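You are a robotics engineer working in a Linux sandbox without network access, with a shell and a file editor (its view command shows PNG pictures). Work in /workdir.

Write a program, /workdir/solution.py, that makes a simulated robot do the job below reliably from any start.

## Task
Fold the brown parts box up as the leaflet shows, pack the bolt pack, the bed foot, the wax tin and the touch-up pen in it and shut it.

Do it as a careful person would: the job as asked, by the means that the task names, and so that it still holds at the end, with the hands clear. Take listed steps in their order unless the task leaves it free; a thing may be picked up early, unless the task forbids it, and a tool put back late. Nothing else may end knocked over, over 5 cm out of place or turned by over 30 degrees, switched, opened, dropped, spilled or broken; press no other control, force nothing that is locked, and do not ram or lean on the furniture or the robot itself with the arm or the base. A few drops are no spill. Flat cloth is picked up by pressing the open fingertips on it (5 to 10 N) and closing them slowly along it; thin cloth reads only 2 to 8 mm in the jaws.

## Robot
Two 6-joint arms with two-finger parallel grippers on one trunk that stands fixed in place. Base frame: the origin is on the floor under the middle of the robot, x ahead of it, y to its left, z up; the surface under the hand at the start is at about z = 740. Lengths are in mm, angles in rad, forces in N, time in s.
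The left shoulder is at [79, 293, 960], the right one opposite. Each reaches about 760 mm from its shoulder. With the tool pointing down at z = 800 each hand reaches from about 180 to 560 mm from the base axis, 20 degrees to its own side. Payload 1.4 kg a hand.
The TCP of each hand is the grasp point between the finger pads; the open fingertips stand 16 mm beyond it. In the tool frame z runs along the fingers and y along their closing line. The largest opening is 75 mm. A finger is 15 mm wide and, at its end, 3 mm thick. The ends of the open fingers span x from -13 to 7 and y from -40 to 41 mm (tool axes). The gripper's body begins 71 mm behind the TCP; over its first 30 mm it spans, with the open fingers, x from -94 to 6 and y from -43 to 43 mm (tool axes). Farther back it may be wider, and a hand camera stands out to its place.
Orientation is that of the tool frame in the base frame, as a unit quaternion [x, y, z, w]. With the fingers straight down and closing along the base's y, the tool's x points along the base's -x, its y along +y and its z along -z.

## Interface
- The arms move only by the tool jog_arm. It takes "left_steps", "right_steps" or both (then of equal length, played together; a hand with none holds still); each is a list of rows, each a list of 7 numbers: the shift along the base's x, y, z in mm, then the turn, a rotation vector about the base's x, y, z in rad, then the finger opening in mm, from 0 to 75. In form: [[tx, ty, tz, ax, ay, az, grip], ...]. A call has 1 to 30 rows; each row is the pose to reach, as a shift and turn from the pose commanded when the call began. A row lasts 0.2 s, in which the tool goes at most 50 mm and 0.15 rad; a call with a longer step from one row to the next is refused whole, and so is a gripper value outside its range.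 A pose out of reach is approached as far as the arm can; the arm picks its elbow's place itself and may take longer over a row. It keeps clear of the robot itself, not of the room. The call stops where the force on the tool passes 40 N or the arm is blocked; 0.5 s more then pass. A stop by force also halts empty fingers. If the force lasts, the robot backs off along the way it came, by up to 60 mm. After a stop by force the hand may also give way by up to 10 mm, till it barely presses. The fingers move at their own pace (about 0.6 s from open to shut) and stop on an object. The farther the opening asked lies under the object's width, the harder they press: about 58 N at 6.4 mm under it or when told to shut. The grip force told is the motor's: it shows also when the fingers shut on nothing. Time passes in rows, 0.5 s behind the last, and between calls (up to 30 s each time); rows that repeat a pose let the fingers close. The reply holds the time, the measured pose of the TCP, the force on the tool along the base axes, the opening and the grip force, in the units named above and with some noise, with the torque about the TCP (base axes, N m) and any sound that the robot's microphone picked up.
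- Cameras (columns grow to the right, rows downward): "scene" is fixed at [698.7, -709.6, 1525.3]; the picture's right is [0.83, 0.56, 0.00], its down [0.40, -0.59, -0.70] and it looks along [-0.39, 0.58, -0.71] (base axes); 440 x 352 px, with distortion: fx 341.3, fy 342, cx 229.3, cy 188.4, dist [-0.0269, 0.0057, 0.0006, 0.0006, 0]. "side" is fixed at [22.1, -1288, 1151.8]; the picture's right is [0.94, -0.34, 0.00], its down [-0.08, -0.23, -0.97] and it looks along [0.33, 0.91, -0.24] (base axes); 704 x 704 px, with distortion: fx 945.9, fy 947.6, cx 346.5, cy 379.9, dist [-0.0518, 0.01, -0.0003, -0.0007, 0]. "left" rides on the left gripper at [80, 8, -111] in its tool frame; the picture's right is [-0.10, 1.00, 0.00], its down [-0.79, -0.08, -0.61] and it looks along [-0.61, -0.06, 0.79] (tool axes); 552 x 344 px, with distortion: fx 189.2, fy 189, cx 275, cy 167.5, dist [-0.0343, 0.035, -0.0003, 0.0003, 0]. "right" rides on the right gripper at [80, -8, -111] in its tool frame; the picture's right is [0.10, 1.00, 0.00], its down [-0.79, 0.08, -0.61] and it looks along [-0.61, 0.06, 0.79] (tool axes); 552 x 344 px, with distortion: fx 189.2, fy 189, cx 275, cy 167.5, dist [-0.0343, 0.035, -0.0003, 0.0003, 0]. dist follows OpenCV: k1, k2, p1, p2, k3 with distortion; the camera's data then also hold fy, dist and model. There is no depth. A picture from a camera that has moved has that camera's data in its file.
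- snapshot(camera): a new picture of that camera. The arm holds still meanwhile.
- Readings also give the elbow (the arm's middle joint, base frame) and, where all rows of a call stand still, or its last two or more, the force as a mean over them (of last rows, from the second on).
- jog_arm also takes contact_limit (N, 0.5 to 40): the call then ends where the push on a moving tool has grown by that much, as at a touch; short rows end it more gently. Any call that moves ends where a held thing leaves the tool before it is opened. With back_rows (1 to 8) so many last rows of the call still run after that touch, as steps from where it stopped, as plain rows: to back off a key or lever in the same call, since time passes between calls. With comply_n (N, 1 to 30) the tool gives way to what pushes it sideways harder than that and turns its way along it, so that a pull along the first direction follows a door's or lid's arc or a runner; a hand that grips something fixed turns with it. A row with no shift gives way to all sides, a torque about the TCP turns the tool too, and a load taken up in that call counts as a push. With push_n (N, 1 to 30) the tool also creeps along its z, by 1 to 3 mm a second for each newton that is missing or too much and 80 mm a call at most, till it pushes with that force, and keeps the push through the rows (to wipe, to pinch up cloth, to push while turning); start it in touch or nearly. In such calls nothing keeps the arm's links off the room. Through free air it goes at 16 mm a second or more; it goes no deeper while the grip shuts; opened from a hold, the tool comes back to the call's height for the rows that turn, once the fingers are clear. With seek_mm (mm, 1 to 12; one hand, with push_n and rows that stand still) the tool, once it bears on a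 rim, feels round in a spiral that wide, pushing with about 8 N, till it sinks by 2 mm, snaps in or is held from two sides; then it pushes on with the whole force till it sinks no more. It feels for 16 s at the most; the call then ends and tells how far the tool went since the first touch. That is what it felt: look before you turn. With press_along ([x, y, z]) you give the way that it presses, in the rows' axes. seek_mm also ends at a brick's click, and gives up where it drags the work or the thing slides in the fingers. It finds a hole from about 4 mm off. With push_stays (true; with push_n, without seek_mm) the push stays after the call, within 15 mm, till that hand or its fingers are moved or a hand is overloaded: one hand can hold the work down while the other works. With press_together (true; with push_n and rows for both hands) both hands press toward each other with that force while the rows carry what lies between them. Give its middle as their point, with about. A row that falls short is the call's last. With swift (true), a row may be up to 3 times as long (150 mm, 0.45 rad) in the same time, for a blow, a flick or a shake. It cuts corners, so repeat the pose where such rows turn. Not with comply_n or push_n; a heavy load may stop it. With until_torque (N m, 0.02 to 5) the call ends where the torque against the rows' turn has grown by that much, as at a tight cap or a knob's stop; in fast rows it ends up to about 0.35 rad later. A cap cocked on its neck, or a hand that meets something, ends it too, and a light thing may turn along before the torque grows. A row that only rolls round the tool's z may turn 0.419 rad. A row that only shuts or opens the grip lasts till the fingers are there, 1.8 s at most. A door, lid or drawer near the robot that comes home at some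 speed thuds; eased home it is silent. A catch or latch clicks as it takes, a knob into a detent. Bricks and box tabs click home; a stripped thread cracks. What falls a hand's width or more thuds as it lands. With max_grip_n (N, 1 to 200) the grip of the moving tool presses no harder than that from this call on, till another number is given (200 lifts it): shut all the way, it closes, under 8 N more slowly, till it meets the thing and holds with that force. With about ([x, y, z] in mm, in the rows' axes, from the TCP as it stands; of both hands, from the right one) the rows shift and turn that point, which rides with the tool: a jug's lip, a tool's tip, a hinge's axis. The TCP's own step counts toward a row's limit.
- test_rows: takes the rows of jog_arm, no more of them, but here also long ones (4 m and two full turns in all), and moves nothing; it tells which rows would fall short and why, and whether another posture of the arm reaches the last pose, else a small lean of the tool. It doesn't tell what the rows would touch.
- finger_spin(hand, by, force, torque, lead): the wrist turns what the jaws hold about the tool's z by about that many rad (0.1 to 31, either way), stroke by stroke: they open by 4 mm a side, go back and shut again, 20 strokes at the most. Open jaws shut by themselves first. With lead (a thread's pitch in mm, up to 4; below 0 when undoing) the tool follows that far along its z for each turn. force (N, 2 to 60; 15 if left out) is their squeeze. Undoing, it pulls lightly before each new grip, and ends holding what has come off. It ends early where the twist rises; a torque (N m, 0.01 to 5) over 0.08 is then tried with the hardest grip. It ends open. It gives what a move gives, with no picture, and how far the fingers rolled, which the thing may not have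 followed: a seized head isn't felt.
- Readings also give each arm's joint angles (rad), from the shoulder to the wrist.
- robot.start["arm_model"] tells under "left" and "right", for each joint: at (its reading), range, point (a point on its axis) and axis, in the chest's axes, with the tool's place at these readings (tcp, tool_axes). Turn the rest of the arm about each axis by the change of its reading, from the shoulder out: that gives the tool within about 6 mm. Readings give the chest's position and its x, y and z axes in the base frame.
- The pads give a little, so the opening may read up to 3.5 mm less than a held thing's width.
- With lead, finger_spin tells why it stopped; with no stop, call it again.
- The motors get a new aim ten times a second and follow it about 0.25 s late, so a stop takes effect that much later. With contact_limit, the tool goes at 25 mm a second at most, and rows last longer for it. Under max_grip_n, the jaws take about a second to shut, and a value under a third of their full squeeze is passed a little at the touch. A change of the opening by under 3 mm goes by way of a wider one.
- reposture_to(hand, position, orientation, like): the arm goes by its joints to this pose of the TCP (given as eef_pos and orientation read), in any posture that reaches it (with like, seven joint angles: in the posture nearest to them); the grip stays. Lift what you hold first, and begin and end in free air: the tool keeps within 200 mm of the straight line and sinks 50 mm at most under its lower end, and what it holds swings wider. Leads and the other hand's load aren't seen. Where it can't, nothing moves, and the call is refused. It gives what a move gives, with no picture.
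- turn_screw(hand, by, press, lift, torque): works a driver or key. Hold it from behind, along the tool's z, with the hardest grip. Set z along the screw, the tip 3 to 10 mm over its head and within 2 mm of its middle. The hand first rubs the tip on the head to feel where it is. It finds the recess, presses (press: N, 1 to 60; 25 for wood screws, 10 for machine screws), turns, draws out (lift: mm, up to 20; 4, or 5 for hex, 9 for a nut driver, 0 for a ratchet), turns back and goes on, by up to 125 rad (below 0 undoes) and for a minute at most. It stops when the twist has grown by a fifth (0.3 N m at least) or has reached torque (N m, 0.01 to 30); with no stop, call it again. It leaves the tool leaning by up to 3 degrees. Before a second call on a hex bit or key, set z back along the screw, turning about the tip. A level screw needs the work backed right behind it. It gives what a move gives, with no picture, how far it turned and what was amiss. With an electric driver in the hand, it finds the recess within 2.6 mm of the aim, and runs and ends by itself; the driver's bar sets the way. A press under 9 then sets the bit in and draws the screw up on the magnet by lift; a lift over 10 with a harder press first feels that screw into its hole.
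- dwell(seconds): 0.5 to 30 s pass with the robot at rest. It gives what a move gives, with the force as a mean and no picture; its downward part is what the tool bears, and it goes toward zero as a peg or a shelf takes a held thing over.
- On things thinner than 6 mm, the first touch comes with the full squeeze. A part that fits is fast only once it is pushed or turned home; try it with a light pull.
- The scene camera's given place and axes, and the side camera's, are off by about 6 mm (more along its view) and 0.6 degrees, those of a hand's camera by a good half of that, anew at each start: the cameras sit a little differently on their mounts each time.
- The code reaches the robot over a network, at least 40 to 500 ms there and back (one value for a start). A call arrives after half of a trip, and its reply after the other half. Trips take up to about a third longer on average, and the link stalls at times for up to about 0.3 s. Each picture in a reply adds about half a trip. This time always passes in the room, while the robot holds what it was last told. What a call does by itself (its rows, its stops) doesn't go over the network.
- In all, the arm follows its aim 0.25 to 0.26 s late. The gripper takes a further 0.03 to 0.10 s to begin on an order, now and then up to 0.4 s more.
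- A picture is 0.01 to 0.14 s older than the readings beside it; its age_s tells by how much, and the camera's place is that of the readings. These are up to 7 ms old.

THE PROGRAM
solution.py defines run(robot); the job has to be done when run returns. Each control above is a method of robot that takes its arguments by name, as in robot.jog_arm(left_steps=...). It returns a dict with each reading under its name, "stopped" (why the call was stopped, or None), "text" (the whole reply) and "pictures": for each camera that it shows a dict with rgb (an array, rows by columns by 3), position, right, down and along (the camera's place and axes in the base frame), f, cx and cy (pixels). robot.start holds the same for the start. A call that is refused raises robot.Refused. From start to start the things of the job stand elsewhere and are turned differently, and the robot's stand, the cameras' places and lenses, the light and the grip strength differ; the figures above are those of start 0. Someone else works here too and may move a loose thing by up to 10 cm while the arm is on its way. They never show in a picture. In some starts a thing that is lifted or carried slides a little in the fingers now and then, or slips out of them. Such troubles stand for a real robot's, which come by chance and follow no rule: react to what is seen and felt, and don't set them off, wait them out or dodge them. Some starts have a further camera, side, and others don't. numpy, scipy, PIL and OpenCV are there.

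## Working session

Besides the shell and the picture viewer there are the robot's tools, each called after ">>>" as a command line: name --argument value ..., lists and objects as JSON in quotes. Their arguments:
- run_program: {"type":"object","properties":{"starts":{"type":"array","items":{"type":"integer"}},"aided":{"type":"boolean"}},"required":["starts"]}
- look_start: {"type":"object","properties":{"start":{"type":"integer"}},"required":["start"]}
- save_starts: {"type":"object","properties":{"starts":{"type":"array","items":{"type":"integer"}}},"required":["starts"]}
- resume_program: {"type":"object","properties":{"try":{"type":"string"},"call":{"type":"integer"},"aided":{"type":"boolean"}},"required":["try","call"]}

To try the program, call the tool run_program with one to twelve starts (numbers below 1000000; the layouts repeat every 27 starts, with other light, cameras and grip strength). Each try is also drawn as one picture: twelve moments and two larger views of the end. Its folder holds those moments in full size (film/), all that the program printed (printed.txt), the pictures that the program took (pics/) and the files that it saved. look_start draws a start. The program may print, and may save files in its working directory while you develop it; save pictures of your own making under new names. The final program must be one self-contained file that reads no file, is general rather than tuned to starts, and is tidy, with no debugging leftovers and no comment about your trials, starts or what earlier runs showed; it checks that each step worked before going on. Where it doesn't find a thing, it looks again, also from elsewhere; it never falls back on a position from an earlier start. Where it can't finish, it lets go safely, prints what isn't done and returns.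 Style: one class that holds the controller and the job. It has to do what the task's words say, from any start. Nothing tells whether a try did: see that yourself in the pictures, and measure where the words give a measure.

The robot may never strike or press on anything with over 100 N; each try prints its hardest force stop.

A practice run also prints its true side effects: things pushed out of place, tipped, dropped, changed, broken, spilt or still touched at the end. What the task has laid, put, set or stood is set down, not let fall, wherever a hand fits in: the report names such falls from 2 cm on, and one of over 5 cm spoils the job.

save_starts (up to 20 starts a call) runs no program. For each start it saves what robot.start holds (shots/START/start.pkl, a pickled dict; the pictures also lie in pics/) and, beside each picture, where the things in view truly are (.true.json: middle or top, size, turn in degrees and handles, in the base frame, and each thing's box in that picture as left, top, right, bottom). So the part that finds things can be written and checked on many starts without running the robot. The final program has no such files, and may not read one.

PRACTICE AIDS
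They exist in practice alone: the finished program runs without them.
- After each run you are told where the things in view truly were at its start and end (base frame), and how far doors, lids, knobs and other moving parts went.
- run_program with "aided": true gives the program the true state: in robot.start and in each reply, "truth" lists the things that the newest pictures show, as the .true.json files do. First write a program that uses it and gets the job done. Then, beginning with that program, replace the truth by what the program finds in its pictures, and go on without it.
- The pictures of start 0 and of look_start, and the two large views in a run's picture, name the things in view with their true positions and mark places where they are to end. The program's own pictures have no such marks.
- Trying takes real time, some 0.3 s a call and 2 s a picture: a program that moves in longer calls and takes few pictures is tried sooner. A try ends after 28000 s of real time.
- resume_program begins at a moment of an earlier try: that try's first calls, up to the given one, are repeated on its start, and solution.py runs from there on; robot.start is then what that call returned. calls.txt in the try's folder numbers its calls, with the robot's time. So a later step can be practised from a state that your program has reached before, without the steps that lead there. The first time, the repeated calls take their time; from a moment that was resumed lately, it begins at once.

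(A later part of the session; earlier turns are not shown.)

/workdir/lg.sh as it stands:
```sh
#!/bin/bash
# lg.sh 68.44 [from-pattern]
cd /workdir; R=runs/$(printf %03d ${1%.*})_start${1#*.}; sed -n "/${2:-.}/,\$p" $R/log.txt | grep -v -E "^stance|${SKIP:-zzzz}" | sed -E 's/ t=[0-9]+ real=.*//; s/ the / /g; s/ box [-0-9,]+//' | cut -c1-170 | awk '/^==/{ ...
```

```bash
cd /workdir && cat src/s5_main.py src/things.py src/dev.py
```

```text
    # The job

    def draw_back(self, h):
        """Ease off, open the fingers a little and draw a hand back from whatever it touches."""
        for _ in range(2):
            T, opening = self.at(h), self.opening(h)
            if self.room(h, T, opening, self.box is not None and self.maps(), np.zeros((1, 4))) > 0:
                return
            with suppress(Failed):
                self.move({h: T}, {h: min(opening + 20, 75) * (opening > 1)}, hold=1)
                self.move({h: [withdrawn(T, 35), shifted(withdrawn(T, 55), 15 * Z)]}, speed=12)

    def let_go(self):
        for h in sorted(HANDS, key=lambda h: self.opening(h) < 1):
            self.draw_back(h)

    def achieve(self, what, done, step, *args, watch=None, tries=5):
        """Repeat a step until it has had its effect, looking at the watched creases after each go."""
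        for attempt in range(tries):
            if done():
                return
            self.attempt = attempt
            self.mark(what)
            try:
                step(self, *args)
            except Failed as trouble:
                self.pr(f"{what}: {trouble}")
                self.let_go()
                self.observe(*watch or ())
                if isinstance(trouble, Cramped) and watch:
                    self.make_room(step, *args)
            else:
                if watch is not None:
                    self.observe(*watch)
        if not done():
            raise Unfinished(what)

    def make_room(self, step, *args):
        """Take the hands back, and slide the box to the nearest pose at which a rehearsal of a step goes through."""
        def works(box):
            rim = np.c_[placed(self.maps(box), RIM_PANEL, RIM), np.zeros(len(RIM))]
            with suppress(Failed):
                if box is self.box or box[0, 3] > self.edge + 50 and self.clearance(rim) > 0:
                    step(Rehearsal(self, box), *args)
                    return True
            return False
        self.rest_both()
        if works(self.box):
            return
        shifts = np.array(list(product((0, -25, 25, -50), (0, -40, 40), [0], [0], [0], (0, -10, 10))))
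        for shift in sorted(shifts, key=lambda shift: np.linalg.norm(shift * (1, 0.7, 0, 0, 0, 3))):
            if all(works(twisted(self.box, share * shift)) for share in (1, 0.7)):
                with suppress(Unfinished):
                    self.move_box(twisted(self.box, shift), 9)
                return

    def work_pose(self, x, y, turn, behind, inset):
        """The pose nearest to a liked one at which the flat blank is clear of the leaflet and the wall."""
        T = frame(rot(Z, turn), (max(x, self.edge + inset), y, TABLE))
        if self.front_hand == "left":
            T = np.diag([1, -1, 1, 1]) @ T
        else:
            T[1, 3] = min(y, self.wall - behind)
        while self.leaflet_gap(np.c_[apply(T, RIM), np.full(len(RIM), 8)]) < 0:
            T[0, 3] -= 5
        return T

    def move_box(self, goal, within=16):
        def there():
            miss = twist_to(self.box, goal)
            return np.linalg.norm(miss[:2]) < within and abs(miss[5]) < 4.5
        self.achieve("sliding the box", there, Job.slide, goal, watch=(), tries=6)

    def bend_to(self, what, names, enough, step, *args, tries=5):
        """Repeat a step until some creases together stay bent by enough."""
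        self.achieve(what, lambda: sum(self.angles[name] for name in names) > enough, step, *args, tries=tries,
                     watch=LINKED.get(names[0], names))

    def turn_ears(self, goals, enough, h, spot):
        self.pin(other_hand(h), spot, press=14)
        for name, goal in goals.items():
            self.glance()
            if self.angles[name] < enough:
                self.turn_ear(name, h, goal)
        self.unpin(other_hand(h))

    def prepare(self):
        self.poses = {name: self.work_pose(*liked) for name, liked in WORK.items()}
        self.pr('edge',self.edge,'wall',self.wall,'leaflet',fmt(self.leaflet[:2,3]),[fmt(T[:2,3]) for T in self.poses.values()],[(n,self.terr(n)) for n in self.items])
        self.clear_table()

    def fold_sides(self):
        for name in ("side+", "side-"):
            ear = HANDLES[name]
            for _ in range(5):
                if self.angles[name] < 25 and self.angles[ear] < 24:
                    self.move_box(self.poses[name])
                    self.bend_to(f"lifting the {ear}", [ear], 24, Job.pry, ear, tries=9)
                with suppress(Unfinished):
                    self.bend_to(f"folding the {name}", [name], 77, Job.bend, name, tries=2)
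            self.bend_to(f"folding the {name}", [name], 77, Job.bend, name, tries=1)

    def fold_ears(self):
        self.move_box(self.poses["front"])
        for end, h, spot, goals, enough in (("front", self.front_hand, (-10, 260), (138, 138), 68),
                                            ("back", self.lid_hand, (0, -122), (160, 150), 77)):
            ears = {f"{end} ear{mark}": goal for mark, goal in zip("+-", goals)}
            self.achieve(f"turning the {end} ears in", lambda: all(self.angles[name] >= enough for name in ears),
                         Job.turn_ears, ears, enough, h, spot, watch=list(ears), tries=6)

    def fold_front(self):
        h = self.front_hand
        self.move_box(self.poses["front"])
        self.bend_to("raising the front wall", ["front"], 18, Job.lift_front, h)
        self.bend_to("creasing the front wall's top", ["top", "inner"], 45, Job.crease_top, h)
        self.bend_to("rolling the inner wall over", ["top", "inner"], 160, Job.roll_over, h)
        self.locked = True
        self.angles.update(TRAY)
        self.achieve("locking the inner wall", lambda: self.clicks >= 2, Job.press_home, watch=(), tries=3)

    def fold_lid(self):
        self.move_box(self.poses["lid"])
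        for name, enough, liked in (("wing+", 82, 87), ("wing-", 82, 87), ("flap", 80, 84)):
            self.bend_to(f"folding the {name}", [name], 60, Job.bend, name)
            with suppress(Unfinished):
                self.bend_to(f"sharpening the {name}", [name], liked, Job.sharpen, name, tries=2)
            self.bend_to(f"sharpening the {name}", [name], enough, Job.sharpen, name, tries=3)

    def fold_back(self):
        self.move_box(self.poses["back"])
        self.bend_to("raising the back wall", ["back"], 30, Job.raise_back)

    def pack_all(self):
        for name in SHAPES:
            self.achieve(f"packing the {name}", lambda: name in self.packed, Job.pack, name, tries=8)

    def shut_lid(self):
        self.observe()
        self.bend_to("shutting the lid", ["back", "lid"], 174, Job.shut)

    def stages(self):
        return {"looking at the table": self.survey, "making room for the blank": self.prepare,
                "folding the sides up": self.fold_sides, "turning the ears in": self.fold_ears,
                "folding the front wall": self.fold_front, "folding the lid's wings and flap": self.fold_lid,
                "raising the back wall": self.fold_back, "packing": self.pack_all, "shutting the lid": self.shut_lid}

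    def run(self):
        """Go through the stages in order; if one cannot be finished, let go and tell what is left."""
        left = self.stages()
        try:
            for name, stage in self.stages().items():
                stage()
                del left[name]
        except (Failed, Unfinished) as trouble:
            self.let_go()
            self.rest_both()
            print(f"Gave up ({trouble}). Not done: {', '.join(left)}.")


class Rehearsal(Job):
    """A copy of the job that moves nothing; it tells whether the hands would have room for a step."""

    def __init__(self, job, box):
        self.__dict__.update({key: copy(value) for key, value in vars(job).items() if key != "robot"}, box=box)

    def read(self, h):
        return self.aim[h]

    def opening(self, h):
        return max(self.grip[h], 5)

    def move(self, paths, grip=None, **_):
        self.aim.update({h: self.corrected(h, T, -1) for h, path in paths.items() for T in np.reshape(path, (-1, 4, 4))})
        self.grip.update({h: np.ravel(opening)[-1] for h, opening in (grip or {}).items()})

    def glance(self, *_, **__):
        return 1

    wait = confirm = glance
    pr = dbg = glance


def run(robot):
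    Job(robot).run()


def table_grid(cell, height=0):
    """A grid of points over all of the table that could be in reach."""
    return np.stack(np.meshgrid(np.arange(0, 950, cell), np.arange(-850, 850, cell), [TABLE + height],
                                indexing="ij"), -1)[:, :, 0]


def seen_at(view, image, points):
    """The values of an image of a view at points of the room, and which of these are in sight."""
    pixels = view.project(points)
    return view.sample(image, pixels), view.shows(pixels) & (view.sample(view.hidden, pixels) == 0)


def find_leaflet(views):
    """The pose of the leaflet's face: x along its foot, y up the sheet, z towards the reader."""
    drawings = [(-151, 214), (-55, 217), (50, 223), (155, 226), (-151, 140), (-50, 134), (42, 131), (151, 140),
                (-120, 50), (-90, 50), (99, 60), (99, 30)]
    paper = [(-185, 45), (-20, 45), (30, 45), (175, 45), (20, 280), (150, 280), (-110, 185), (-5, 185),
             (85, 185), (-115, 105), (-10, 105), (190, 95)]
    pattern = np.r_[-np.ones(len(drawings)), np.ones(len(paper))]
    points = np.c_[drawings + paper, 0 * pattern]
    feet = table_grid(12)[37:, 35:-25].reshape(-1, 3)
    best = (-np.inf, None)
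    for yaw in range(-40, 41, 5):
        R, score = rot(Z, yaw - 90) @ rot(X, 60), 0
        for view in views:
            blue, seen = seen_at(view, view.log[..., 2], feet[:, None] + points @ R.T)
            seen &= (unit(view.pose[:3, 3] - feet) @ R[:, 2] > 0.2)[:, None]
            a, b = (seen * (v - ((seen * v).sum(1) / (seen.sum(1) + 1e-6))[:, None]) for v in (blue, pattern))
            match = (a * b).sum(1) / np.sqrt(((a * a).sum(1) + 0.3) * ((b * b).sum(1) + 3))
            score = score + seen.sum(1) * (np.maximum(match, 0) ** 3 - 0.1)
        if score.max() > best[0]:
            best = score.max(), frame(R, feet[score.argmax()])
    return best[1]


def table_colour(views):
    """The bare table's colour (logarithms) in pictures of one camera."""
    grid = table_grid(10)[35:65, 30:-40]
    colours = np.vstack([colour[seen] for colour, seen in (seen_at(view, view.log, grid) for view in views)])
    if len(colours) < 50:
        return np.full(3, 4.9)
    warmth = colours[:, 0] - colours[:, 2]
    return np.median(colours[warmth <= np.percentile(warmth, 35)], 0)


def table_bounds(views):
    """The x of the table's near edge and the y of the wall at its left end."""
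    grid, dark, yellow = table_grid(5), 0, 0
    for view in views:
        colour, seen = seen_at(view, view.log - view.white, grid)
        wall = colour[..., 1] - colour[..., 2] > 0.9
        card = ~wall & (colour[..., 0] - colour[..., 2] > 0.4)
        dark = dark + seen * ~card * np.where(wall | (colour[..., 1] < -0.6), 1.0, -1.0)
        yellow = yellow + seen * np.where(wall, 1.0, -1.0)
    edge = np.cumsum(dark[:110, 70:250].sum(1) + 0.01).argmax()
    wall = np.cumsum(yellow[70:150, 210:].sum(0) - 0.01).argmin() + 210
    return grid[edge, 0, 0] + 3, grid[0, wall, 1] + 3


def ring(radius, height, corner=0):
    """Points round a circle, or round a square with rounded corners."""
    ways = np.array([(cosd(a), sind(a)) for a in np.arange(7.5, 360, 15)])
    return np.c_[radius * ways + corner * np.sign(ways), np.full(len(ways), height)]


PACK, FOOT, TIN, PEN = "bolt pack", "bed foot", "wax tin", "touch-up pen"
SHAPES = {
    PACK: np.array(list(product((-37.5, 0, 37.5), (-22.5, 0, 22.5), (0, 22)))),
    FOOT: np.vstack([ring(10, 0, 16), ring(8, 21, 12)]),
    TIN: np.vstack([ring(25, 0), ring(26, 20)]),
    PEN: np.array([(x, y, z + 8.5) for x in (-60, -30, 0, 22, 60) for y, z, _ in ring(8.5, 0)[::3]]),
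}
SYMMETRY = {PEN: 180, PACK: 180, FOOT: 90, TIN: 30}
LAYOUT = {PACK: (48, 0, 90), FOOT: (-46, -33, 0), TIN: (-46, 36, 0), PEN: (3, 0, 90)}
BREADTH = {PEN: 17, PACK: 45, FOOT: 52, TIN: 52}


def item_balls(name, T):
    points = SHAPES[name][::1 if name == PACK else 3]
    return np.c_[apply(T, points), np.full(len(points), 4)]


def item_colour(view, name):
    """Which pixels have the colour of an item; of the pen, that of its barrel."""
    red, green, blue = np.moveaxis(view.log - view.white, 2, 0)
    red, blue = red - green, blue - green
    if name == PACK:
        return blue - red > 0.35
    if name == TIN:
        return (red < -0.1) & (red + blue < -0.3)
    return red > 0.5


def foot_sightings(view, level):
    """Each pose at which a light felt pad shows on a dark brown block, with a weight for how well it was seen."""
    def mean(T, points, image=view.traits[..., 1]):
        return np.mean(seen_at(view, image, apply(T, [points]))[0][0], 0)

    def outline(T):
        return sum(mean(T, ring(r + 2.5, z, c)) - mean(T, ring(r - 2.5, z, c)) for r, z, c in ((10, 0, 16), (8, 21, 12)))
    grid = table_grid(2.5, level + 22 - TABLE)[60:, 40:-40]
    plan, seen = seen_at(view, view.traits[..., 1], grid)
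    radius = 2.5 * np.hypot(*np.mgrid[-8:9, -8:9])
    contrast = (cv2.erode(plan * seen, np.uint8(radius < 6))
                - cv2.dilate(cv2.erode(plan, np.uint8(radius < 3)), np.uint8(abs(radius - 18) < 1.2)))
    for spot in grid[(contrast > 0.25) & (contrast == cv2.dilate(contrast, np.ones((15, 15), np.uint8)))]:
        T = max((frame(p=spot + (x, y, -22)) for x, y in product(range(-4, 5), repeat=2)),
                key=lambda T: mean(T, ring(10, 22)) - mean(T, ring(16, 21)))
        T = max((T @ frame(rot(Z, turn)) for turn in range(0, 90, 3)), key=outline)
        red, green, blue = mean(T, ring(19, 21), view.log) - view.white
        if red - green > 0.1 and green < -0.4 and outline(T) > 0.05:
            in_sight = seen_at(view, view.hidden, apply(T, [SHAPES[FOOT]]))[1].mean()
            yield T, in_sight ** 4 * view.focal[0] / np.linalg.norm(spot - view.pose[:3, 3])


def sightings(view, name, level=TABLE):
    """Each pose in which an item's shape fits a patch of its colour, with a weight for how well it was seen."""
    mask = cv2.morphologyEx((item_colour(view, name) & (view.hidden == 0)).astype(np.uint8), cv2.MORPH_CLOSE,
                            np.ones((3, 3), np.uint8))
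    covered = cv2.dilate(view.hidden, np.ones((5, 5), np.uint8))
    shape, ways = SHAPES[name][SHAPES[name][:, 0] < 40], ring(1, 0)[:, :2]
    for patch in cv2.findContours(mask, cv2.RETR_EXTERNAL, cv2.CHAIN_APPROX_NONE)[0]:
        hull = cv2.convexHull(patch)[:, 0].astype(float)
        if len(patch) < 16:
            continue
        outline = view.on_level(hull, level + 10)
        middle = (outline.min(0) + outline.max(0)) / 2
        pixel = np.linalg.norm(middle - view.pose[:3, 3]) / view.focal[0]
        if not (35 < np.linalg.norm(np.ptp(outline, axis=0)) < 220 and 150 < middle[0] < 930 and abs(middle[1]) < 750):
            continue
        extremes = hull[(hull @ ways.T).argmax(0)]
        free = view.shows(extremes, 2) & (view.sample(covered, extremes[None])[0] == 0)

        def pose(x):
            return frame(rot(Z, x[2]), (x[0], x[1], level))

        def misfit(x):
            off = (view.project(apply(pose(x), shape)) @ ways.T).max(0) - (extremes * ways).sum(1) + x[3]
            return np.r_[np.where(free, off, np.minimum(off, 0)), 1.5 * x[3]]
        fit = min((least_squares(misfit, [*middle[:2], yaw, 0], max_nfev=12) for yaw in (0, 60, 120)),
                  key=lambda fit: fit.cost)
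        T = pose(fit.x)

        def light(points):
            return seen_at(view, view.log[..., 0], apply(T, [points]))[0][0]
        if name == PEN and light([(42, 0, 9)]) > light([(-80, 0, 9)]):
            T = T @ about((-19, 0, 0), Z, 180)
        error = np.sqrt(2 * fit.cost / max(free.sum(), 1)) / (0.8 + 1.6 / pixel)
        if error < 1 and free.mean() > 0.5:
            yield T, (1.2 - error) * free.mean() ** 4 / pixel


def best_sighting(views, name, level=TABLE, expected=None):
    """The pose of an item that the pictures agree on best and the weight of its best view, or None and 0."""
    seen = [sighting for view in views
            for sighting in (foot_sightings(view, level) if name == FOOT else sightings(view, name, level))]
    votes = seen + [(expected, 0.5)] * (expected is not None)
    support = [weight + sum(w ** 0.5 for U, w in votes if np.linalg.norm(U[:3, 3] - T[:3, 3]) < 40) for T, weight in seen]
    return seen[np.argmax(support)] if seen else (None, 0)

import pickle, glob, time, traceback
np.set_printoptions(suppress=True,precision=1,linewidth=200,legacy='1.25')
NAMES={'front wall':'front','wall top':'top','inner wall':'inner','back wall':'back','lid':'lid','lid flap':'flap'}
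for _w,_m in (('left','-'),('right','+')): NAMES.update({_w+' side':'side'+_m,_w+' front ear':'front ear'+_m,_w+' back ear':'back ear'+_m,_w+' lid wing':'wing'+_m})
def ab(n): return n.replace('front ear','fe').replace('back ear','be').replace('side','s').replace('wing','w')
def fmt(v,d=0): return ','.join(f'{round(x,d)+0.:.{d}f}' for x in np.ravel(v))
class Spy:
    def __init__(s,robot):
        s.r=robot; s.start=robot.start; s.Refused=robot.Refused; s.n=0; s.log=open('log.pkl','wb'); s.truth={}; s.age={}; s.f=open('log.txt','w'); s.note(robot.start); s.moved=0; s.bad=0
    def pr(s,*a): print(*a,file=s.f); s.f.flush()
    def note(s,r):
        for t in r.get('truth') or []: s.truth[t['name']]=t; s.age[t['name']]=s.n
    def __getattr__(s,name):
        def call(**kw):
            r=getattr(s.r,name)(**kw); s.n+=1; s.note(r)
            if name!='snapshot':
                s.moved=s.n
                extra=[l for l in r['text'].split('\n') if not l.startswith(('left_','right_','chest','time_s','left joints','right joints','stops so far'))]
                if extra: s.pr('  !!',s.n,[x.replace('hand out of reach, approached as far as the arm can','OOR')[:130] for x in extra])
            pickle.dump(dict(n=s.n,name=name,kw=kw,r={k:v for k,v in r.items() if k!='pictures'}),s.log); s.log.flush()
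            return r
        return call
class Dev(Job):
    def pr(s,*a): s.robot.pr(*a)
    def tparts(s):
        flip=s.box is not None and np.linalg.det(s.box)<0; o={}
        for n,t in s.robot.truth.items():
            if n[16:] in NAMES and s.robot.age[n]>=s.robot.moved:
                k=NAMES[n[16:]]; o[k.translate(str.maketrans('+-','-+')) if flip else k]=t
        return o
    def tang(s): return {k:t['now'] for k,t in s.tparts().items()}
    def tbox(s):
        b=s.robot.truth['brown parts box']; P=s.tparts(); flip=s.box is not None and np.linalg.det(s.box)<0
        a=[(0,0,1.5)];w=[b['centre']]
        for k,t in P.items():
            if PANELS[k][0]=='base':
                u=np.cross(PANELS[k][2],Z)*(-1 if flip else 1)
                for d in (-60,60): a.append(PANELS[k][1]+d*u); w.append(np.array(t['pivot'])+d*np.array(t['axis']))
        S=np.diag([-1. if flip else 1,1,1])
        if len(a)<3: return frame(rot(Z,b['yaw'])@S,[*b['centre'][:2],740])
        a=np.array(a)@S;w=np.array(w);R=Rot.align_vectors(w-w.mean(0),a-a.mean(0))[0].as_matrix()
        return frame(R@S,w.mean(0)-R@a.mean(0))
    def st(s,tag,h=None,pt=(0,0,16)):
        o=f'{s.robot.n} {tag}'
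        if h: o+=f' {h[0]} tip {fmt(apply(inv(s.box)@s.at(h),pt))} g {s.opening(h)}/{s.reply[h+"_grip_force"]:.0f}'
        if s.robot.truth:
            o+=f' | dB {fmt(twist_to(s.box,s.tbox())[[0,1,2,5]])} '+' '.join(f'{ab(k)}={v:.0f}' for k,v in sorted(s.tang().items()) if abs(v-s.shown.get(k,0))>1.4 and not s.shown.update({k:v}))
        s.pr(o)
    shown={}; pics=[]
    def look(s,*cams):
        V=[]
        for c in cams: V+=super().look(c); V[-1].n=s.robot.n
        return V
    def snap(s,*cams):
        for v in s.look(*cams): s.draw(v,False)
    def draw(s,v,model=True):
        im=v.rgb.astype(np.uint8).copy()
        if model:
            maps=s.maps(); i,flat,found,n,w=card_edges(v,v.pose,maps,np.full(len(RIM),3.))
            for u,ww in zip(v.project(placed(maps,RIM_PANEL[i],flat)),w): cv2.circle(im,tuple(u.round().astype(int).tolist()),1 if v.camera in HANDS else 0,(0,255,0) if ww>.7 else (0,0,255) if ww>0 else (255,0,0),-1)
        if v.camera not in HANDS and s.box is not None:
            c=v.project(apply(s.box,[0,40,30])); k=np.linalg.norm(v.pose[:3,3]-s.box[:3,3])/v.focal[0]/1.0
            im=cv2.warpAffine(im,np.array([[k,0,276-k*c[0]],[0,k,172-k*c[1]]]),(552,344),flags=cv2.INTER_CUBIC)
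        cv2.imwrite(f'ov_{v.n:04d}.jpg',cv2.putText(im,f'{v.n} {v.camera}',(5,20),0,.6,(255,0,0),2)[...,::-1],[1,93])
    def dbg(s,tag,c):
        if VERBOSE is True or any(tag.startswith(v) for v in VERBOSE): s.snap(c); s.st(tag,c if c in HANDS else None)
    def terr(s,name):
        t=s.robot.truth.get(name)
        if not t or name not in s.items: return ''
        T=s.items[name]; return f"err {fmt(np.array(t['centre'][:2])-T[:2,3])},{(np.degrees(np.arctan2(T[1,0],T[0,0]))-t['yaw']+45)%90-45:.0f} z{t['centre'][2]:.0f}"
    def keep(s,kind,views,**kw):
        pickle.dump(dict(state=s.state(),views=[{**{k:x for k,x in v.__dict__.items() if k not in('log','traits','rgb')},'hidden':np.packbits(v.hidden>0)} for v in views],tang=s.tang(),tbox=s.tbox() if s.robot.truth else None,**kw),open(f'{kind}_{s.robot.n:04d}.pkl','wb'))
    def update(s,views,names=(),lift=0):
        s.keep('obs',views,names=names,lift=lift); b0=s.box; t=time.time()
        r=super().update(views,names,lift); T=s.tang()
        o=f'{s.robot.n} obs {r:.2f} box {fmt(s.box[:2,3])},{np.degrees(np.arctan2(s.box[1,0],s.box[0,0])):.0f} mv {fmt(twist_to(b0,s.box)[range(6) if lift else [0,1,5]])}'
        if s.robot.truth: o+=f' err {fmt(twist_to(s.box,s.tbox())[[0,1,2,5]])}'
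        s.pr(o,*[f'{ab(k)}={s.angles[k]:.0f}'+(f'({T[k]:.0f})' if k in T else '') for k in PANELS if k in names or abs(T.get(k,s.angles[k])-s.angles[k])>6])
        for v in views: s.draw(v)
        if CHEAT and s.robot.truth: s.cheat(); return 1
        return r
    def state(s): return {k:v for k,v in s.__dict__.items() if k not in('robot','arm')}
    def mark(s,tag=''):
        pickle.dump(s.state(),open(f'mark_{s.robot.moved}.pkl','wb')); tag and s.pr(f'== {tag} #{s.attempt} M{s.robot.moved} t={s.reply["time_s"]:.0f} real={time.time()-T0:.0f} cpu={time.process_time():.0f}')
    def cheat(s):
        s.box=s.tbox(); s.angles.update(s.tang())
T0=time.time(); VERBOSE=(); CHEAT=False; STOP=99
cv2.setNumThreads(1)
def main(j):
    for j.stage in range(getattr(j,'stage',0),min(STOP,len(j.stages()))):
        j.mark(); list(j.stages().values())[j.stage]()
    j.stage+=1; j.mark('END')
def run(robot):
    spy=Spy(robot)
    if 'RESUME' in globals():
        j=Dev.__new__(Dev); j.__dict__.update(pickle.load(open('/workdir/runs/%03d_start%d'%tuple(map(int,RESUME[0].split('.')))+f'/mark_{RESUME[1]}.pkl','rb'))); j.robot=spy; j.arm={h:Arm(j.model[h],np.array([0,0,960.])) for h in HANDS}; spy.n=spy.moved=RESUME[1]; spy.note(robot.start); j.__dict__.setdefault('seen',dict(j.angles)); j.__dict__.setdefault('locked',j.clicks>1); j.locked and j.angles.update(TRAY); j.poses={n:j.work_pose(*l) for n,l in WORK.items()}; j.stage=globals().get('STAGE',j.stage)
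    else: j=Dev(spy); j.model=robot.start['arm_model']
    try: main(j)
    except (Failed,Unfinished) as e: spy.pr('GAVE UP',repr(e))
    except Exception: spy.pr('\n'.join(l[:150] for l in traceback.format_exc().split('\n') if l.strip(' ~^'))[-600:])
```

```bash
cd /workdir && sed -n 1,215p src/s2_fold.py; ./lg.sh 73.55 | tail -32
```

```text
    # Folding a panel with one hand

    def astride(self, name, style, roll, out=0, up=0, back=0, box=None):
        """A pose with a finger to either side of a panel's crease, rolled about the crease.

        The style holds the hand, the side of its camera, its lean along the crease and its place along it.
        The fingertips stand out and up from the crease in the rolled axes, and back from it on the parent panel.
        """
        _, camera, lean, along = style
        parent, point, way, _ = PANELS[name]
        axis = np.cross(way, Z)
        R = rot(axis, roll)
        tips = point + along * axis - back * way + R @ (out * way + (up + 7 * abs(sind(lean))) * Z)
        return self.maps(box)[parent] @ tool(R @ (axis * sind(lean) - Z * cosd(lean)), camera * axis, tips, (-1, 0, 16))

    def loaded(self, h, T, place, force, moment=(0, 0, 0)):
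        """What to command for a hand at T to push at a place in the room."""
        return self.arm[h].loaded(T, apply(inv(T), place), force, moment)

    def crease(self, name, along=0):
        """A point of a panel's crease, the axis that folds it and the way in which it lies when flat."""
        parent, point, way, _ = PANELS[name]
        T = self.maps()[parent]
        return apply(T, point + along * np.cross(way, Z)), np.cross(T[:3, :3] @ way, T[:3, 2]), T[:3, :3] @ way

    def margin(self, h, T, opening, maps, force, touched=(), other=None):
        """The least margin of an arm that stands at a pose and pushes with a force, only its fingers near the card."""
        arm = self.arm[h]
        reach = 200 * (arm.solve(T)[1] - 0.07)
        if reach < 0:
            return reach - 100
        balls, pressed = arm.balls(T, opening), arm.loaded(T, (0, 0, 16), force)
        bulk, aimed = balls[balls[:, 3] > 5], arm.balls(pressed, opening)
        margins = [reach, 200 * (arm.solve(pressed)[1] - 0.06), np.min(bulk[:, 2] - bulk[:, 3]) - TABLE - 5,
                   self.clearance(bulk), stand_gap(aimed) - 4]
        if other is not None:
            margins += [gap(balls, other[0]) - 20, gap(aimed, other[1]) - 30]
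        if min(margins) >= 0:
            touched = WALL if "front" in touched else touched
            margins += [panel_gap(bulk, maps[name], name).min() - 7 for name in PANELS if name not in touched]
        return min(margins)

    def workable(self, *stand):
        return self.margin(*stand) >= 0

    def stance(self, h, liked, stands, beside=(), alone=False):
        """The orientation nearest to a liked one in which a hand has room in all the stands that a task needs."""
        o = other_hand(h)
        poses = [[*beside] + [now] * (not alone) for now in (self.at(o), self.aim[o])]
        other = [np.vstack([self.arm[o].balls(T, self.opening(o)) for T in some]) for some in poses if some] or None
        best = (-np.inf, None)
        for turn in TURNS:
            R, cost, least = rot(X, turn[0]) @ rot(Y, turn[1]) @ liked @ rot(Z, turn[2]), turn[3] / 6, 15
            if least - cost < best[0]:
                break
            for stand in stands(R):
                least = min(least, self.margin(h, *stand, other))
                if least < 0 or least - cost < best[0]:
                    break
            else:
                best = least - cost, R
        if best[1] is None:
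            raise Cramped(f"the {h} hand has no room")
        self.pr('stance',h,f'{best[0]:.0f}','z',fmt(best[1][:,2],1),'cam',fmt(best[1][:,0],1))
        return best[1]

    def styles(self, name, hands=HANDS):
        """All ways to stand astride a panel, each with a cost."""
        places = PLACES.get(name, (0, -45, 45))
        liked = places[self.attempt % len(places)]
        return [(abs(style[2]) / 6 + abs(style[3] - liked) / 30, style)
                for style in product(hands, (1, -1), (0, -15, 15, -30, 30, -45, 45), places)]

    def ranked(self, name, fits, high, hands=HANDS):
        """The styles in which a hand can roll about a crease and how far each gets, the best first."""
        options = []
        for cost, style in self.styles(name, hands):
            rolls = list(takewhile(lambda roll: fits(style, roll), np.linspace(10, high, 13)))
            if rolls:
                options.append((cost - rolls[-1], style, rolls[-1]))
        if not options:
            raise Cramped(f"no hand can reach the {name}")
        return [option[1:] for option in sorted(options)]

    def pry(self, name):
        """Pin the card at an ear's crease with one finger, catch the ear's end with the other and roll it up."""
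        width, start, press = WIDTH[name], max(self.angles[name], 0), (15, 18, 13)[self.attempt % 3]
        flat, depth, span = start < 7, width * sind(start), width * cosd(start)
        steps = 3
        back = 3.2 * steps - 3.6
        tilt = -np.degrees(3.2 / (back + span))

        def fits(style, roll):
            T = self.astride(name, style, roll, span / 2, 1.5)
            return (abs(style[2]) < 20 and (roll != 10 or fits(style, tilt))
                    and self.workable(style[0], T, span + 10, self.maps(**{name: start + roll}), -12 * Z, [name])
                    and self.arm[style[0]].solve(withdrawn(T, 70))[1] > 0.06)

        def pose(roll, opening, behind, force=0, twist=0, drag=0.15):
            T = self.astride(name, style, roll, opening / 2, 1.5, behind)
            return self.loaded(h, T, point - behind * way, -force * (Z + drag * way), twist * axis)
        style, top = self.ranked(name, fits, 42)[0]
        self.pr('pry',name,style,round(tilt),round(top))
        h, (point, axis, way) = style[0], self.crease(name, style[3])
        first = 75 - span - 7
        self.approach(h, withdrawn(pose(tilt, 75, first), 35 + depth), 75, [pose(top, span, 0, press)])
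        self.confirm(h)
        self.move({h: withdrawn(pose(tilt, 75, first), 8)}, speed=12)
        self.settle(h, withdrawn(pose(tilt, 75, first), 8), 1)
        self.move({h: [shifted(pose(tilt, 75, first), -2 * Z), pose(tilt, 75, first, press, -20 * press, 0)]}, speed=8)
        self.move({h: pose(tilt, span + back, back, press, -15 * press)}, {h: span + back - 2}, hold=1)
        rolls = np.r_[tilt + 3, tilt + 6, np.linspace(tilt + 10, top, 7)]
        behind = back - 3.2 * np.minimum(np.arange(len(rolls)) // 2 + 1, steps)
        self.move({h: [pose(roll, span + b, b, press * (1 - roll / 130), EAR * min((roll - tilt) / 15, 1), 0.15 - roll / 200)
                       for roll, b in zip(rolls, behind)]}, {h: span + behind - 2}, speed=45, spin=0.145)
        self.dbg('rolled',h)
        self.wait(4)
        self.move({h: pose(top - 10, span + 14, 0, 4)}, {h: 75}, hold=1)
        self.move({h: [pose(15, 75, 2), withdrawn(pose(15, 75, 2), 65)]})
        self.angles[name] = max(start, SET * (start + top - (20 if flat else 11)))

    def around(self, name, style, roll, shut=0):
        """The pose and opening of fingers that have shut by some share on a panel, the outer one clear of the table."""
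        width, skew = WIDTH[name], roll + 90 - self.angles[name]
        aloft = self.crease(name)[0][2] > TABLE + 20
        spare = 21 if aloft else np.interp(skew, (10, 35), (21, 12))
        inner, outer = (1 - shut) * np.array([min(20 * sind(skew), width * sind(skew)) - spare,
                                              max(width * sind(skew), 0) + spare])
        up = max(width * cosd((1 - shut) * skew) - 26, 8 if aloft else (2 - outer * sind(roll)) / cosd(roll))
        return self.astride(name, style, roll, (inner + outer) / 2, up), min(outer - inner, 75)

    def can_pinch(self, name, style, roll):
        T, opening = self.around(name, style, roll)
        return all(self.workable(style[0], withdrawn(T, by), opening, self.maps(), -Z, [name]) for by in (0, 55))

    def pinch(self, name, style, roll):
        """Pinch a panel that stands up a little, which turns it into line with the fingers."""
        h = style[0]
        T, opening = self.around(name, style, roll)
        self.travel(h, withdrawn(T, 55), opening)
        self.confirm(h)
        self.enter(h, T, 36)
        self.settle(h, T)
        poses, openings = zip(*(self.around(name, style, roll, shut) for shut in np.linspace(0, 1, 7)[1:]))
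        self.move({h: poses}, {h: openings}, hold=2)
        self.dbg('pinched',h)
        if not 1 < self.opening(h) < 24:
            raise Failed(f"the fingers missed the {name}")
        self.angles[name] = roll + 90

    def held(self, name, style, roll, box=None):
        """The pose of a hand that pinches a panel."""
        return self.astride(name, style, roll, 0, WIDTH[name] - 26, box=box)

    def can_hold(self, name, style, roll, box=None, press=1, back=0):
        T, maps = self.held(name, style, roll, box), self.maps(box, **{name: roll + 90})
        return all(self.workable(style[0], withdrawn(T, by), 3, maps, -press * Z, [name]) for by in {0, back})

    def tipped(self, name, tilt):
        """The box's pose when it is tipped so that a panel rises while the opposite edge stays on the table."""
        axis = self.crease("side+" if name == "inner" else name)[1]
        rim = placed(self.maps(), RIM_PANEL, RIM)
        pivot = rim[np.argmin(rim @ rot(axis, tilt)[2])]
        if pivot[0] < self.edge and axis[1] < -0.7:
            pivot, axis = np.array([self.edge, 0, TABLE]), -Y
        return about(pivot, axis, tilt) @ self.box

    def plan_hand_over(self, name, handle, options):
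        """How one hand can tip the box by a handle so that the other can pinch a flat panel in one of some styles."""
        holds = {}

        def holders(tilt):
            if tilt not in holds:
                rolls = (-30, -20, -10) if "ear" in handle else (self.angles[handle] - 90,)
                holds[tilt] = [(cost - roll / 10, style, roll) for (cost, style), roll in product(self.styles(handle), rolls)
                               if all(self.can_hold(handle, style, roll, self.tipped(name, t), back=45) for t in (tilt, 0))
                               and self.can_pinch(handle, style, roll) and abs(style[2]) < (20 if "ear" in handle else 50)]
            return holds[tilt]
        for (style, high), (tilt, roll) in product(options, TILTS):
            aloft, h = self.tipped(name, tilt), style[0]
            with self.supposing(aloft):
                if self.crease(name)[0][2] < TABLE + 38 or not self.can_pinch(name, style, roll):
                    continue
                T, opening = self.around(name, style, roll)
            landing = [(self.tipped(name, tilt * (1 - s)), roll + s * (LANDING.get(name, 10) - roll)) for s in (0, 0.5, 1)]
            if not all(self.can_hold(name, style, roll, box) for box, roll in landing):
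                continue
            taker = np.vstack([self.arm[h].balls(withdrawn(T, by), opening) for by in (0, 55)])
            fitting = [(cost - min(room, 70) / 3, hold, lean) for cost, hold, lean in holders(tilt) if hold[0] != h
                       and (room := gap(taker, self.arm[hold[0]].balls(self.held(handle, hold, lean, aloft), 30))) > 38]
            if fitting:
                return style, roll, high, tilt, *min(fitting)[1:]
        raise Cramped(f"the hands have no room to pass the {name}")

    def hand_over(self, name, options):
        """Tip the box up with one hand, pinch a flat panel in the air with the other and lay the box down again."""
        handle = HANDLES.get(name, "front")
        style, roll, high, tilt, hold, lean = self.plan_hand_over(name, handle, options)
        self.pr('bend',name,style,roll,round(high),'tilt',tilt,hold,round(lean))
        h, o, before, landed = style[0], hold[0], self.angles[handle], LANDING.get(name, 10)
        boxes = [self.tipped(name, t) for t in np.linspace(0, tilt, 6)]
        path = [self.held(handle, hold, lean, box) for box in boxes]
        with self.supposing(boxes[-1]):
            self.rest(h, path[::5], only_if_needed=True, via=self.maps(boxes[0]))
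        self.pinch(handle, hold, lean)
        try:
            self.move({o: path})
            self.box = boxes[-1]
            self.glance(lift=12)
            self.pinch(name, style, roll)
        except Failed:
            self.draw_back(h)
            self.box = boxes[0]
            self.move({o: path[::-1]})
 ; edge 238.0 wall 628.0 leaflet 708,50 ['405,-90', '405,-90', '395,-15', '400,-175', '385,-25'] [('bolt pack', 'err 1,-5,2 z751'), ('bed foot', 'err 0,-8,-3 z751'), ('wax t
== putting bolt pack aside #0 M26 ; item bolt pack 496,-386 err 1,-5,2 z751 ; close bolt pack 1,-6,-1 err 0,1,1 z751
== putting touch-up pen aside #0 M53 ; item touch-up pen 389,363 err 1,-3,-1 z749 ; close touch-up pen -4,-1,2 err 5,-2,1 z749
== sliding box #0 M81 ; con r 0.91 -3,2,-3 ; con l 0.79 1,-1,0 ; 100 obs 0.89 mv 25,3,4 err 4,-1,-1,-1
== sliding box #1 M96 ; con r 0.87 -1,0,1 ; con l 0.78 -2,-1,0 ; 114 obs 0.89 mv 23,2,3 err 4,-1,-1,0
== sliding box #2 M110 ; con r 0.89 -1,1,1 ; con l 0.78 -1,-2,0 ; 128 obs 0.88 mv 21,2,3 err 4,-1,-1,0
== sliding box #3 M124 ; con r 0.87 -2,1,1 ; con l 0.78 0,0,0 ; 142 obs 0.89 mv 20,2,3 err 4,-1,0,-1
== sliding box #4 M138 ; con r 0.89 -2,1,0 ; con l 0.76 -1,-1,0 ; 156 obs 0.89 mv 18,1,2 err 4,-1,0,-1
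== sliding box #5 M152 ; con r 0.87 -2,1,0 ; con l 0.75 0,0,0 ; 170 obs 0.89 mv 18,1,2 err 3,-1,0,-1 ; GAVE UP Unfinished('sliding box')
```

```bash
cd /workdir && sed -n 215,495p src/s2_fold.py; grep -v '^con' runs/073_start55/log.txt | tail -20 | cut -c1-200
```

```text
            self.move({o: path[::-1]})
            raise
        self.fingers(o, 40)
        self.move({o: withdrawn(path[-1], 45)})
        self.angles[handle], slip = before, inv(boxes[-1]) @ self.box
        try:
            self.rest(o, [self.at(h), *(self.held(name, style, r, boxes[0]) for r in (landed, high))], only_if_needed=True)
        finally:
            boxes = [box @ blend(level(slip), slip, s) for box, s in zip(boxes, np.linspace(0, 1, 6))]
            self.box, self.angles[name] = boxes[0], landed + 90
            self.move({h: [self.held(name, style, r, box) for r, box in zip(np.linspace(roll, landed, 6), boxes[::-1])]})
        return style, landed, high

    def bend(self, name, goal=152):
        """Turn a panel far over its crease and hold it there, since it will spring back."""
        options = self.ranked(name, lambda style, roll: self.can_hold(name, style, roll, press=8), goal - 90)
        if self.angles[name] < 25:
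            style, lo, hi = self.hand_over(name, options)
        else:
            lo = min(self.angles[name] - 55, 0)
            style, hi = next((option for option in options if self.can_pinch(name, option[0], lo)), options[0])
            self.pr('bend',name,style,round(lo),round(hi))
            self.rest(other_hand(style[0]), [self.held(name, style, roll) for roll in (lo, 20, hi)], only_if_needed=True)
            self.pinch(name, style, lo)
        h, (point, axis, _) = style[0], self.crease(name, style[3])
        rolls = np.linspace(lo + 5, hi, 12)
        loads = np.interp(rolls, (36, 48), (1, 2.6 if "side" in name else 1))
        self.move({h: [self.loaded(h, self.held(name, style, roll), point, -3 * load * Z, load * CREASE * axis)
                       for roll, load in zip(rolls, loads)]})
        self.wait(HOLD)
        self.dbg('held',h)
        self.angles[name] = 0.66 * (hi + 76)
        self.angles.update({ear: -8 for ear in PANELS if PANELS[ear][0] == name})
        path = [self.held(name, style, roll) for roll in np.linspace(hi, max(self.angles[name] - 90, 5), 10)]
        self.move({h: path})
        self.move({h: withdrawn(path[-1], 3)}, {h: 36}, hold=1)
        self.move({h: withdrawn(path[-1], 50)})

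    def pin(self, h, spot, lean=(0, -0.5), camera=(-1, 0), press=PRESS, beside=(), make_way=True):
        """Hold the box down with a fingertip."""
        place, maps = apply(self.box, (*spot, 5)), self.maps()
        if make_way:
            self.rest(other_hand(h), [self.fingertip(h, place, lean, camera)], only_if_needed=True)
        R = self.stance(h, self.fingertip(h, place, lean, camera)[:3, :3], lambda R: [
            (tip_at(R, place), 0, maps, -press * Z, ()), (withdrawn(tip_at(R, place), 70), 0, maps, -Z, ())], beside)
        T = tip_at(R, place)
        self.travel(h, withdrawn(T, 70), 0)
        self.confirm(h)
        self.move({h: shifted(T, 7 * Z)})
        self.settle(h, shifted(T, 7 * Z))
        self.move({h: [self.arm[h].loaded(shifted(T, -3 * Z), (0, 0, 16), -f * Z) for f in np.linspace(0, press - 2, 5)]}, speed=12)

    def unpin(self, h):
        T = self.at(h)
        self.move({h: [T, withdrawn(T, 80)]})

    def touching(self, name, R, spot, panel):
        """The pose, turned as R, in which the fingers touch a panel from outside with their tip over a spot of it."""
        balls = hand_balls(0)
        T = tip_at(R, apply(panel, (*spot, -50)))
        for _ in range(6):
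            T = shifted(T, panel[:3, 2] * panel_gap(np.c_[apply(T, balls[:, :3]), balls[:, 3]], panel, name).min())
        return T

    def fingertip(self, h, place, lean=(0.25, -0.3), camera=(-1, 0.6)):
        """A pose with the shut fingers' tip at a place; y counts towards the hand's own side."""
        own = (1, 1 if h == "left" else -1, 1)
        return tool(np.multiply([*lean, -1], own), np.multiply([*camera, 0], own), place)

    def slide(self, goal):
        """Push the box over the table with a fingertip of each hand pressed on it."""
        turns, spots, creep = {}, {}, twist_to(self.box, goal)
        there, goal = goal, twisted(goal, 0.08 * creep + np.clip(creep, -2.5, 2.5))

        def tips(box, back=0):
            return {h: withdrawn(tip_at(R, apply(box, spots[h])), back) for h, R in turns.items()}

        def pressed(poses, drag):
            return {h: self.arm[h].loaded(T, (0, 0, 16), drag.get(h, 0) - 8 * Z) for h, T in poses.items()}
        for h, y in ((self.front_hand, -40 if self.angles["front"] < 20 else -10), (self.lid_hand, 220)):
            spare = min(apply(box, (0, y, 0))[0] for box in (self.box, goal)) - self.edge
            spots[h] = (np.clip(25 - spare, 0, 50), y, 4)
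            self.rest(other_hand(h), [self.fingertip(h, apply(self.box, spots[h]))], only_if_needed=True)
        for h, spot in spots.items():
            turns[h] = self.stance(h, self.fingertip(h, Z)[:3, :3], lambda R: (
                (withdrawn(tip_at(R, apply(box, spot)), back), 0, self.maps(box), -8 * Z, ())
                for box in (self.box, goal) for back in (0, 70)), alone=True)
            self.travel(h, tips(self.box, 70)[h], 0)
            self.confirm(h)
        self.move(tips(self.box, 6))
        first, last = tips(self.box), tips(goal)
        self.move(pressed(first, {}), speed=6)
        grips = {h: apply(inv(self.box) @ self.at(h), (0, 0, 16)) for h in spots}
        drag = {h: last[h][:3, 3] - first[h][:3, 3] for h in spots}
        drag = {h: 3 * d / (np.linalg.norm(d) + 3) for h, d in drag.items()}
        path = [pressed(tips(blend(self.box, goal, s)), drag) for s in np.linspace(0.1, 1, 10)]
        self.move({h: [poses[h] for poses in path] for h in spots}, speed=15)
        for _ in range(4):
            miss = {h: (apply(goal, grips[h]) - apply(self.at(h), (0, 0, 16))) * (1, 1, 0) for h in spots}
            if max(map(np.linalg.norm, miss.values())) < 4:
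                break
            self.move({h: shifted(self.corrected(h, self.aim[h]), miss[h]) for h in spots}, speed=5)
        self.move({h: shifted(self.at(h), 3 * Z) for h in spots})
        self.box = there
        self.move(tips(goal, 70))

    def turn_ear(self, name, h, goal=138):
        """Pinch an ear from above and turn it in, while the other hand pins the box."""
        side, point, way, _ = PANELS[name]
        up, o, start = PANELS[side][2], other_hand(h), self.angles[name]
        other = [self.arm[o].balls(T, self.opening(o)) for T in (self.at(o), self.aim[o])]

        def maps(angle, first=False):
            return self.maps(**{side: max(self.angles[side], 78) if first else 88, name: angle})

        def fits(grasp, angle, first=False):
            m = maps(angle, first)
            return all(self.workable(h, withdrawn(m[name] @ grasp, by), 30 * first, m, -Z, [name], other)
                       for by in ((0, 40) if first else (0,)))
        options = []
        for camera, lean in product((1, -1), (0, -10, -20, -30, 10)):
            grasp = tool(way * sind(lean) - up * cosd(lean), camera * way, point + 28 * way)
            lo = next((a for a in start + np.arange(0, 26, 5) if fits(grasp, a, True)), None)
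            if lo is not None:
                hi = max(takewhile(lambda a: fits(grasp, a), np.linspace(lo, goal, 17)), default=lo)
                options.append((hi - lo / 2 - abs(lean) / 10, camera, lean, lo, hi, grasp))
        if not options:
            raise Cramped(f"the {h} hand cannot reach the {name}")
        *_, lo, hi, grasp = max(options)
        self.pr('ear',name,max(options)[1:5])
        T = maps(lo, True)[name] @ grasp
        self.travel(h, withdrawn(T, 50), 40 + lo - start)
        self.confirm(h)
        self.enter(h, T, 34)
        self.settle(h, T)
        if self.fingers(h, 0) < 1:
            raise Failed(f"the fingers missed the {name}")
        axis = self.crease(name)[1]
        self.move({h: [self.arm[h].loaded(maps(a)[name] @ grasp, (0, 0, 0), -np.interp(a, (50, 90), (2, 9)) * Z, 100 * axis)
                       for a in np.linspace(lo + 8, hi, 20)]}, spin=0.145)
        self.wait(HOLD)
        self.dbg('turned',h)
        self.move({h: [maps(a)[name] @ grasp for a in np.linspace(hi, SET * hi, 10)]}, spin=0.145)
        self.fingers(h, 24)
        self.move({h: withdrawn(maps(SET * hi)[name] @ grasp, 50)})
        self.angles[name] = SET * hi

    def sharpen(self, name, goal=164):
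        """Press a standing panel nearly flat on its parent with one finger, while the other pins the parent."""
        width, start = WIDTH[name], self.angles[name]
        back = min(width + 12, 68 - width * cosd(start))
        reach = min(width - 11, 0.62 * back)
        top = np.degrees(np.arcsin(reach / back))

        def fits(style, roll):
            T = self.astride(name, style, roll, back / 2, 1.5, back)
            return (self.workable(style[0], T, back, self.maps(), -PRESS * Z, [name])
                    and self.arm[style[0]].solve(withdrawn(T, 70))[1] > 0.06)

        def pose(roll, opening, press=0, twist=0, behind=back):
            T = self.astride(name, style, roll, opening / 2, 1.5, behind)
            return self.loaded(h, T, point - behind * way, -press * Z, twist * axis)
        style, hi = self.ranked(name, lambda style, roll: fits(style, roll) and (roll != 10 or fits(style, 0)), top)[0]
        self.pr('sharpen',name,style,0,round(hi))
        h, (point, axis, way) = style[0], self.crease(name, style[3])
        self.approach(h, withdrawn(pose(0, 75), 65), 75, [pose(top, back, PRESS)])
        self.confirm(h)
        self.move({h: withdrawn(pose(0, 75), 8)}, speed=12)
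        self.settle(h, withdrawn(pose(0, 75), 8), 1)
        self.move({h: [shifted(pose(0, 75), -2 * Z), pose(0, 75, PRESS)]}, speed=8)
        steps = [(roll, back * cosd(roll) + 2) for roll in (0, 0.6 * top, top)]
        for angle in np.linspace(90 + top, goal, 5)[1:]:
            x, z = back + reach * cosd(angle), reach * sind(angle)
            steps.append((np.degrees(np.arctan2(z, x)), np.hypot(x, z)))
        for roll, opening in steps:
            self.move({h: pose(roll, opening, PRESS)}, {h: opening})
        self.wait(HOLD)
        self.dbg('sharp',h)
        self.move({h: withdrawn(pose(10, 75, behind=back - 3), 6)}, {h: 75}, speed=12)
        self.move({h: withdrawn(pose(5, 75, behind=back - 3), 65)})
        self.angles[name] = 90

    def front_maps(self, front, curl):
        top = min(0.78 * curl, 100)
        return self.maps(front=front, top=top, inner=curl - top)

    def lift_front(self, h):
        """Lead the front wall up by the inner wall, while the other hand pins the base."""
        style = (h, 1, 0, 0)
        grasp = inv(self.maps(inner=45)["inner"]) @ self.held("inner", style, -45)

        def pose(front, push=0):
            maps = self.maps(front=front, top=0, inner=max(45 - front, 20))
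            return self.arm[h].loaded(maps["inner"] @ grasp, (0, 0, 16), push * maps["front"][:3, 2])
        if self.angles["front"] + self.angles["top"] + self.angles["inner"] < 25:
            self.hand_over("inner", [(style, -45)])
        else:
            self.pinch("inner", style, -45)
        self.pin(other_hand(h), (0, 35), beside=[pose(62, 4)], make_way=False)
        self.move({h: [pose(front, 4) for front in np.linspace(8, 62, 10)]})
        self.dbg('lifted',h)
        self.move({h: [pose(front) for front in np.linspace(55, 30, 5)]})
        self.fingers(h, 30)
        self.move({h: withdrawn(pose(30), 50)})
        self.unpin(other_hand(h))
        self.angles.update(front=28, inner=20)

    def crease_top(self, h):
        """Pinch the inner wall together with the wall's top and bend both over the front wall."""
        axis = self.crease("front")[1]

        def pose(front, top, load=0):
            maps = self.maps(front=front, top=top)
            T = maps["top"] @ tool(Y, -X, (0, -148.5, 1.5))
            return self.arm[h].loaded(T, (0, 0, 16), -8 * load * Z, load * CREASE * axis)
        front = self.angles["front"]
        top = max(self.angles["top"] + self.angles["inner"], 45 - front)
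        self.approach(h, withdrawn(pose(front, top), 75), 30, [pose(22, 112, 1)])
        self.confirm(h)
        self.enter(h, pose(front, top), 62)
        self.settle(h, pose(front, top))
        self.fingers(h, 0)
        self.dbg('deep',h)
        self.move({h: [pose(22, angle, min((angle - top) / 20, 1)) for angle in np.linspace(top + 10, 112, 12)]})
        self.dbg('curled',h)
        self.move({h: [pose(front, angle) for angle in np.linspace(100, 62, 6)]})
        self.fingers(h, 36)
        self.move({h: withdrawn(pose(front, 62), 75)})
        self.angles["top"] = 42

    def roll_over(self, h):
        """Roll the inner wall over the front ears with one finger and squeeze it home against the other."""
        rest = self.angles["top"] + self.angles["inner"]

        def raising(front, opening=75):
            wall = self.maps(front=front)["front"]
            R = self.box[:3, :3] @ rot(X, 60)
            outer = apply(wall, (0, -137, 0))
            T = tool(-R[:, 2], -R[:, 0], outer + opening / 2 * R[:, 1])
            push = 5 * np.clip((front - self.angles["front"]) / 35, 0, 1)
            return T, self.loaded(h, T, outer, push * (wall[:3, 2] + 0.2 * wall[:3, 1])), opening

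        def rolling(front, curl):
            maps, (foot, axis, way) = self.front_maps(front, curl), self.crease("front")
            inner, outer = apply(maps["inner"], (0, -189, 0)), apply(maps["front"], (0, -137, 0))
            across = unit(inner - outer) if inner[2] > outer[2] else -way
            opening = (inner - outer) @ across
            T = tool(np.cross(axis, across), -self.box[:3, 0], inner - opening / 2 * across)
            roll = 8.5 * np.clip((curl - rest) / 55, 0, 1) * maps["inner"][:3, 2]
            back = (0.65 * CREASE - np.cross(inner - foot, roll) @ axis) / 46 * maps["front"][:3, 2]
            ears = -2 * np.clip((front + curl - 150) / 30, 0, 1) * Z
            return T, self.loaded(h, T, foot, roll + back + ears, 0.65 * CREASE * axis), opening
        self.pin(other_hand(h), (0, 35), press=20, beside=[rolling(88, 180)[1]])
        foot, axis, way = self.crease("front")
        T, _, opening = raising(self.angles["front"] - 12)
        self.travel(h, withdrawn(T, 70), opening)
        self.confirm(h)
        self.move({h: [T] + [raising(front)[1] for front in np.linspace(self.angles["front"], 55, 5)]}, speed=10)
        trim, sink = 0, 0
        for T, aim, opening in [raising(70), raising(78), raising(78, 54)] + [rolling(*step) for step in (
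                (77, 72), (77, 84), (78, 96), (80, 108), (82, 120), (84, 135), (86, 150), (88, 165), (88, 180))]:
            for _ in range(3):
                grip = opening if abs(opening - self.grip[h]) > 3 else self.grip[h]
                self.move({h: shifted(aim, trim * way - sink * Z)}, {h: grip}, speed=10)
                miss = apply(T, (0, 0, 16)) - apply(self.at(h), (0, 0, 16))
                trim, more = np.clip(trim + miss @ way, -25, 25), np.clip(sink - miss[2], 0, 12) - sink
                sink += more
                if max(abs(miss @ way), more) < 2:
                    break
            self.dbg(f'ro want {fmt(apply(inv(self.box)@T,(0,0,16))[1:])} {opening:.0f} trim {trim:.0f},{sink:.0f}',h)
            if miss[2] < -22:
                raise Failed("the inner wall did not go down")
        self.fingers(h, 0)
        for lean in (0, -5, 5, 0):
            self.move({h: self.loaded(h, about(foot, axis, -lean) @ T, foot, -14 * Z, CREASE * axis)}, speed=3)
            self.dbg(f'rock {lean}',h)
        self.move({h: self.at(h)})
        self.fingers(h, 35)
        self.move({h: withdrawn(T, 80)})
        self.unpin(other_hand(h))
        self.angles.update(TRAY)
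stance right 15 z 0.2,0.3,-0.9 cam -0.8,-0.4,-0.3
stance left 15 z 0.2,-0.3,-0.9 cam -0.8,0.4,-0.3
114 obs 0.89 box 428,-88,18 mv 23,2,3 err 4,-1,-1,0
== sliding the box #2 M110 t=208 real=224 cpu=30
stance right 15 z 0.2,0.3,-0.9 cam -0.8,-0.4,-0.3
stance left 15 z 0.2,-0.3,-0.9 cam -0.8,0.4,-0.3
128 obs 0.88 box 426,-88,18 mv 21,2,3 err 4,-1,-1,0
== sliding the box #3 M124 t=227 real=240 cpu=31
stance right 15 z 0.2,0.3,-0.9 cam -0.8,-0.4,-0.3
stance left 15 z 0.2,-0.3,-0.9 cam -0.8,0.4,-0.3
142 obs 0.89 box 425,-88,18 mv 20,2,3 err 4,-1,0,-1
== sliding the box #4 M138 t=246 real=255 cpu=31
stance right 15 z 0.2,0.3,-0.9 cam -0.8,-0.4,-0.3
stance left 15 z 0.2,-0.3,-0.9 cam -0.8,0.4,-0.3
156 obs 0.89 box 423,-89,17 mv 18,1,2 err 4,-1,0,-1
== sliding the box #5 M152 t=266 real=270 cpu=32
stance right 15 z 0.2,0.3,-0.9 cam -0.8,-0.4,-0.3
stance left 15 z 0.2,-0.3,-0.9 cam -0.8,0.4,-0.3
170 obs 0.89 box 423,-89,17 mv 18,1,2 err 3,-1,0,-1
GAVE UP Unfinished('sliding the box')
```

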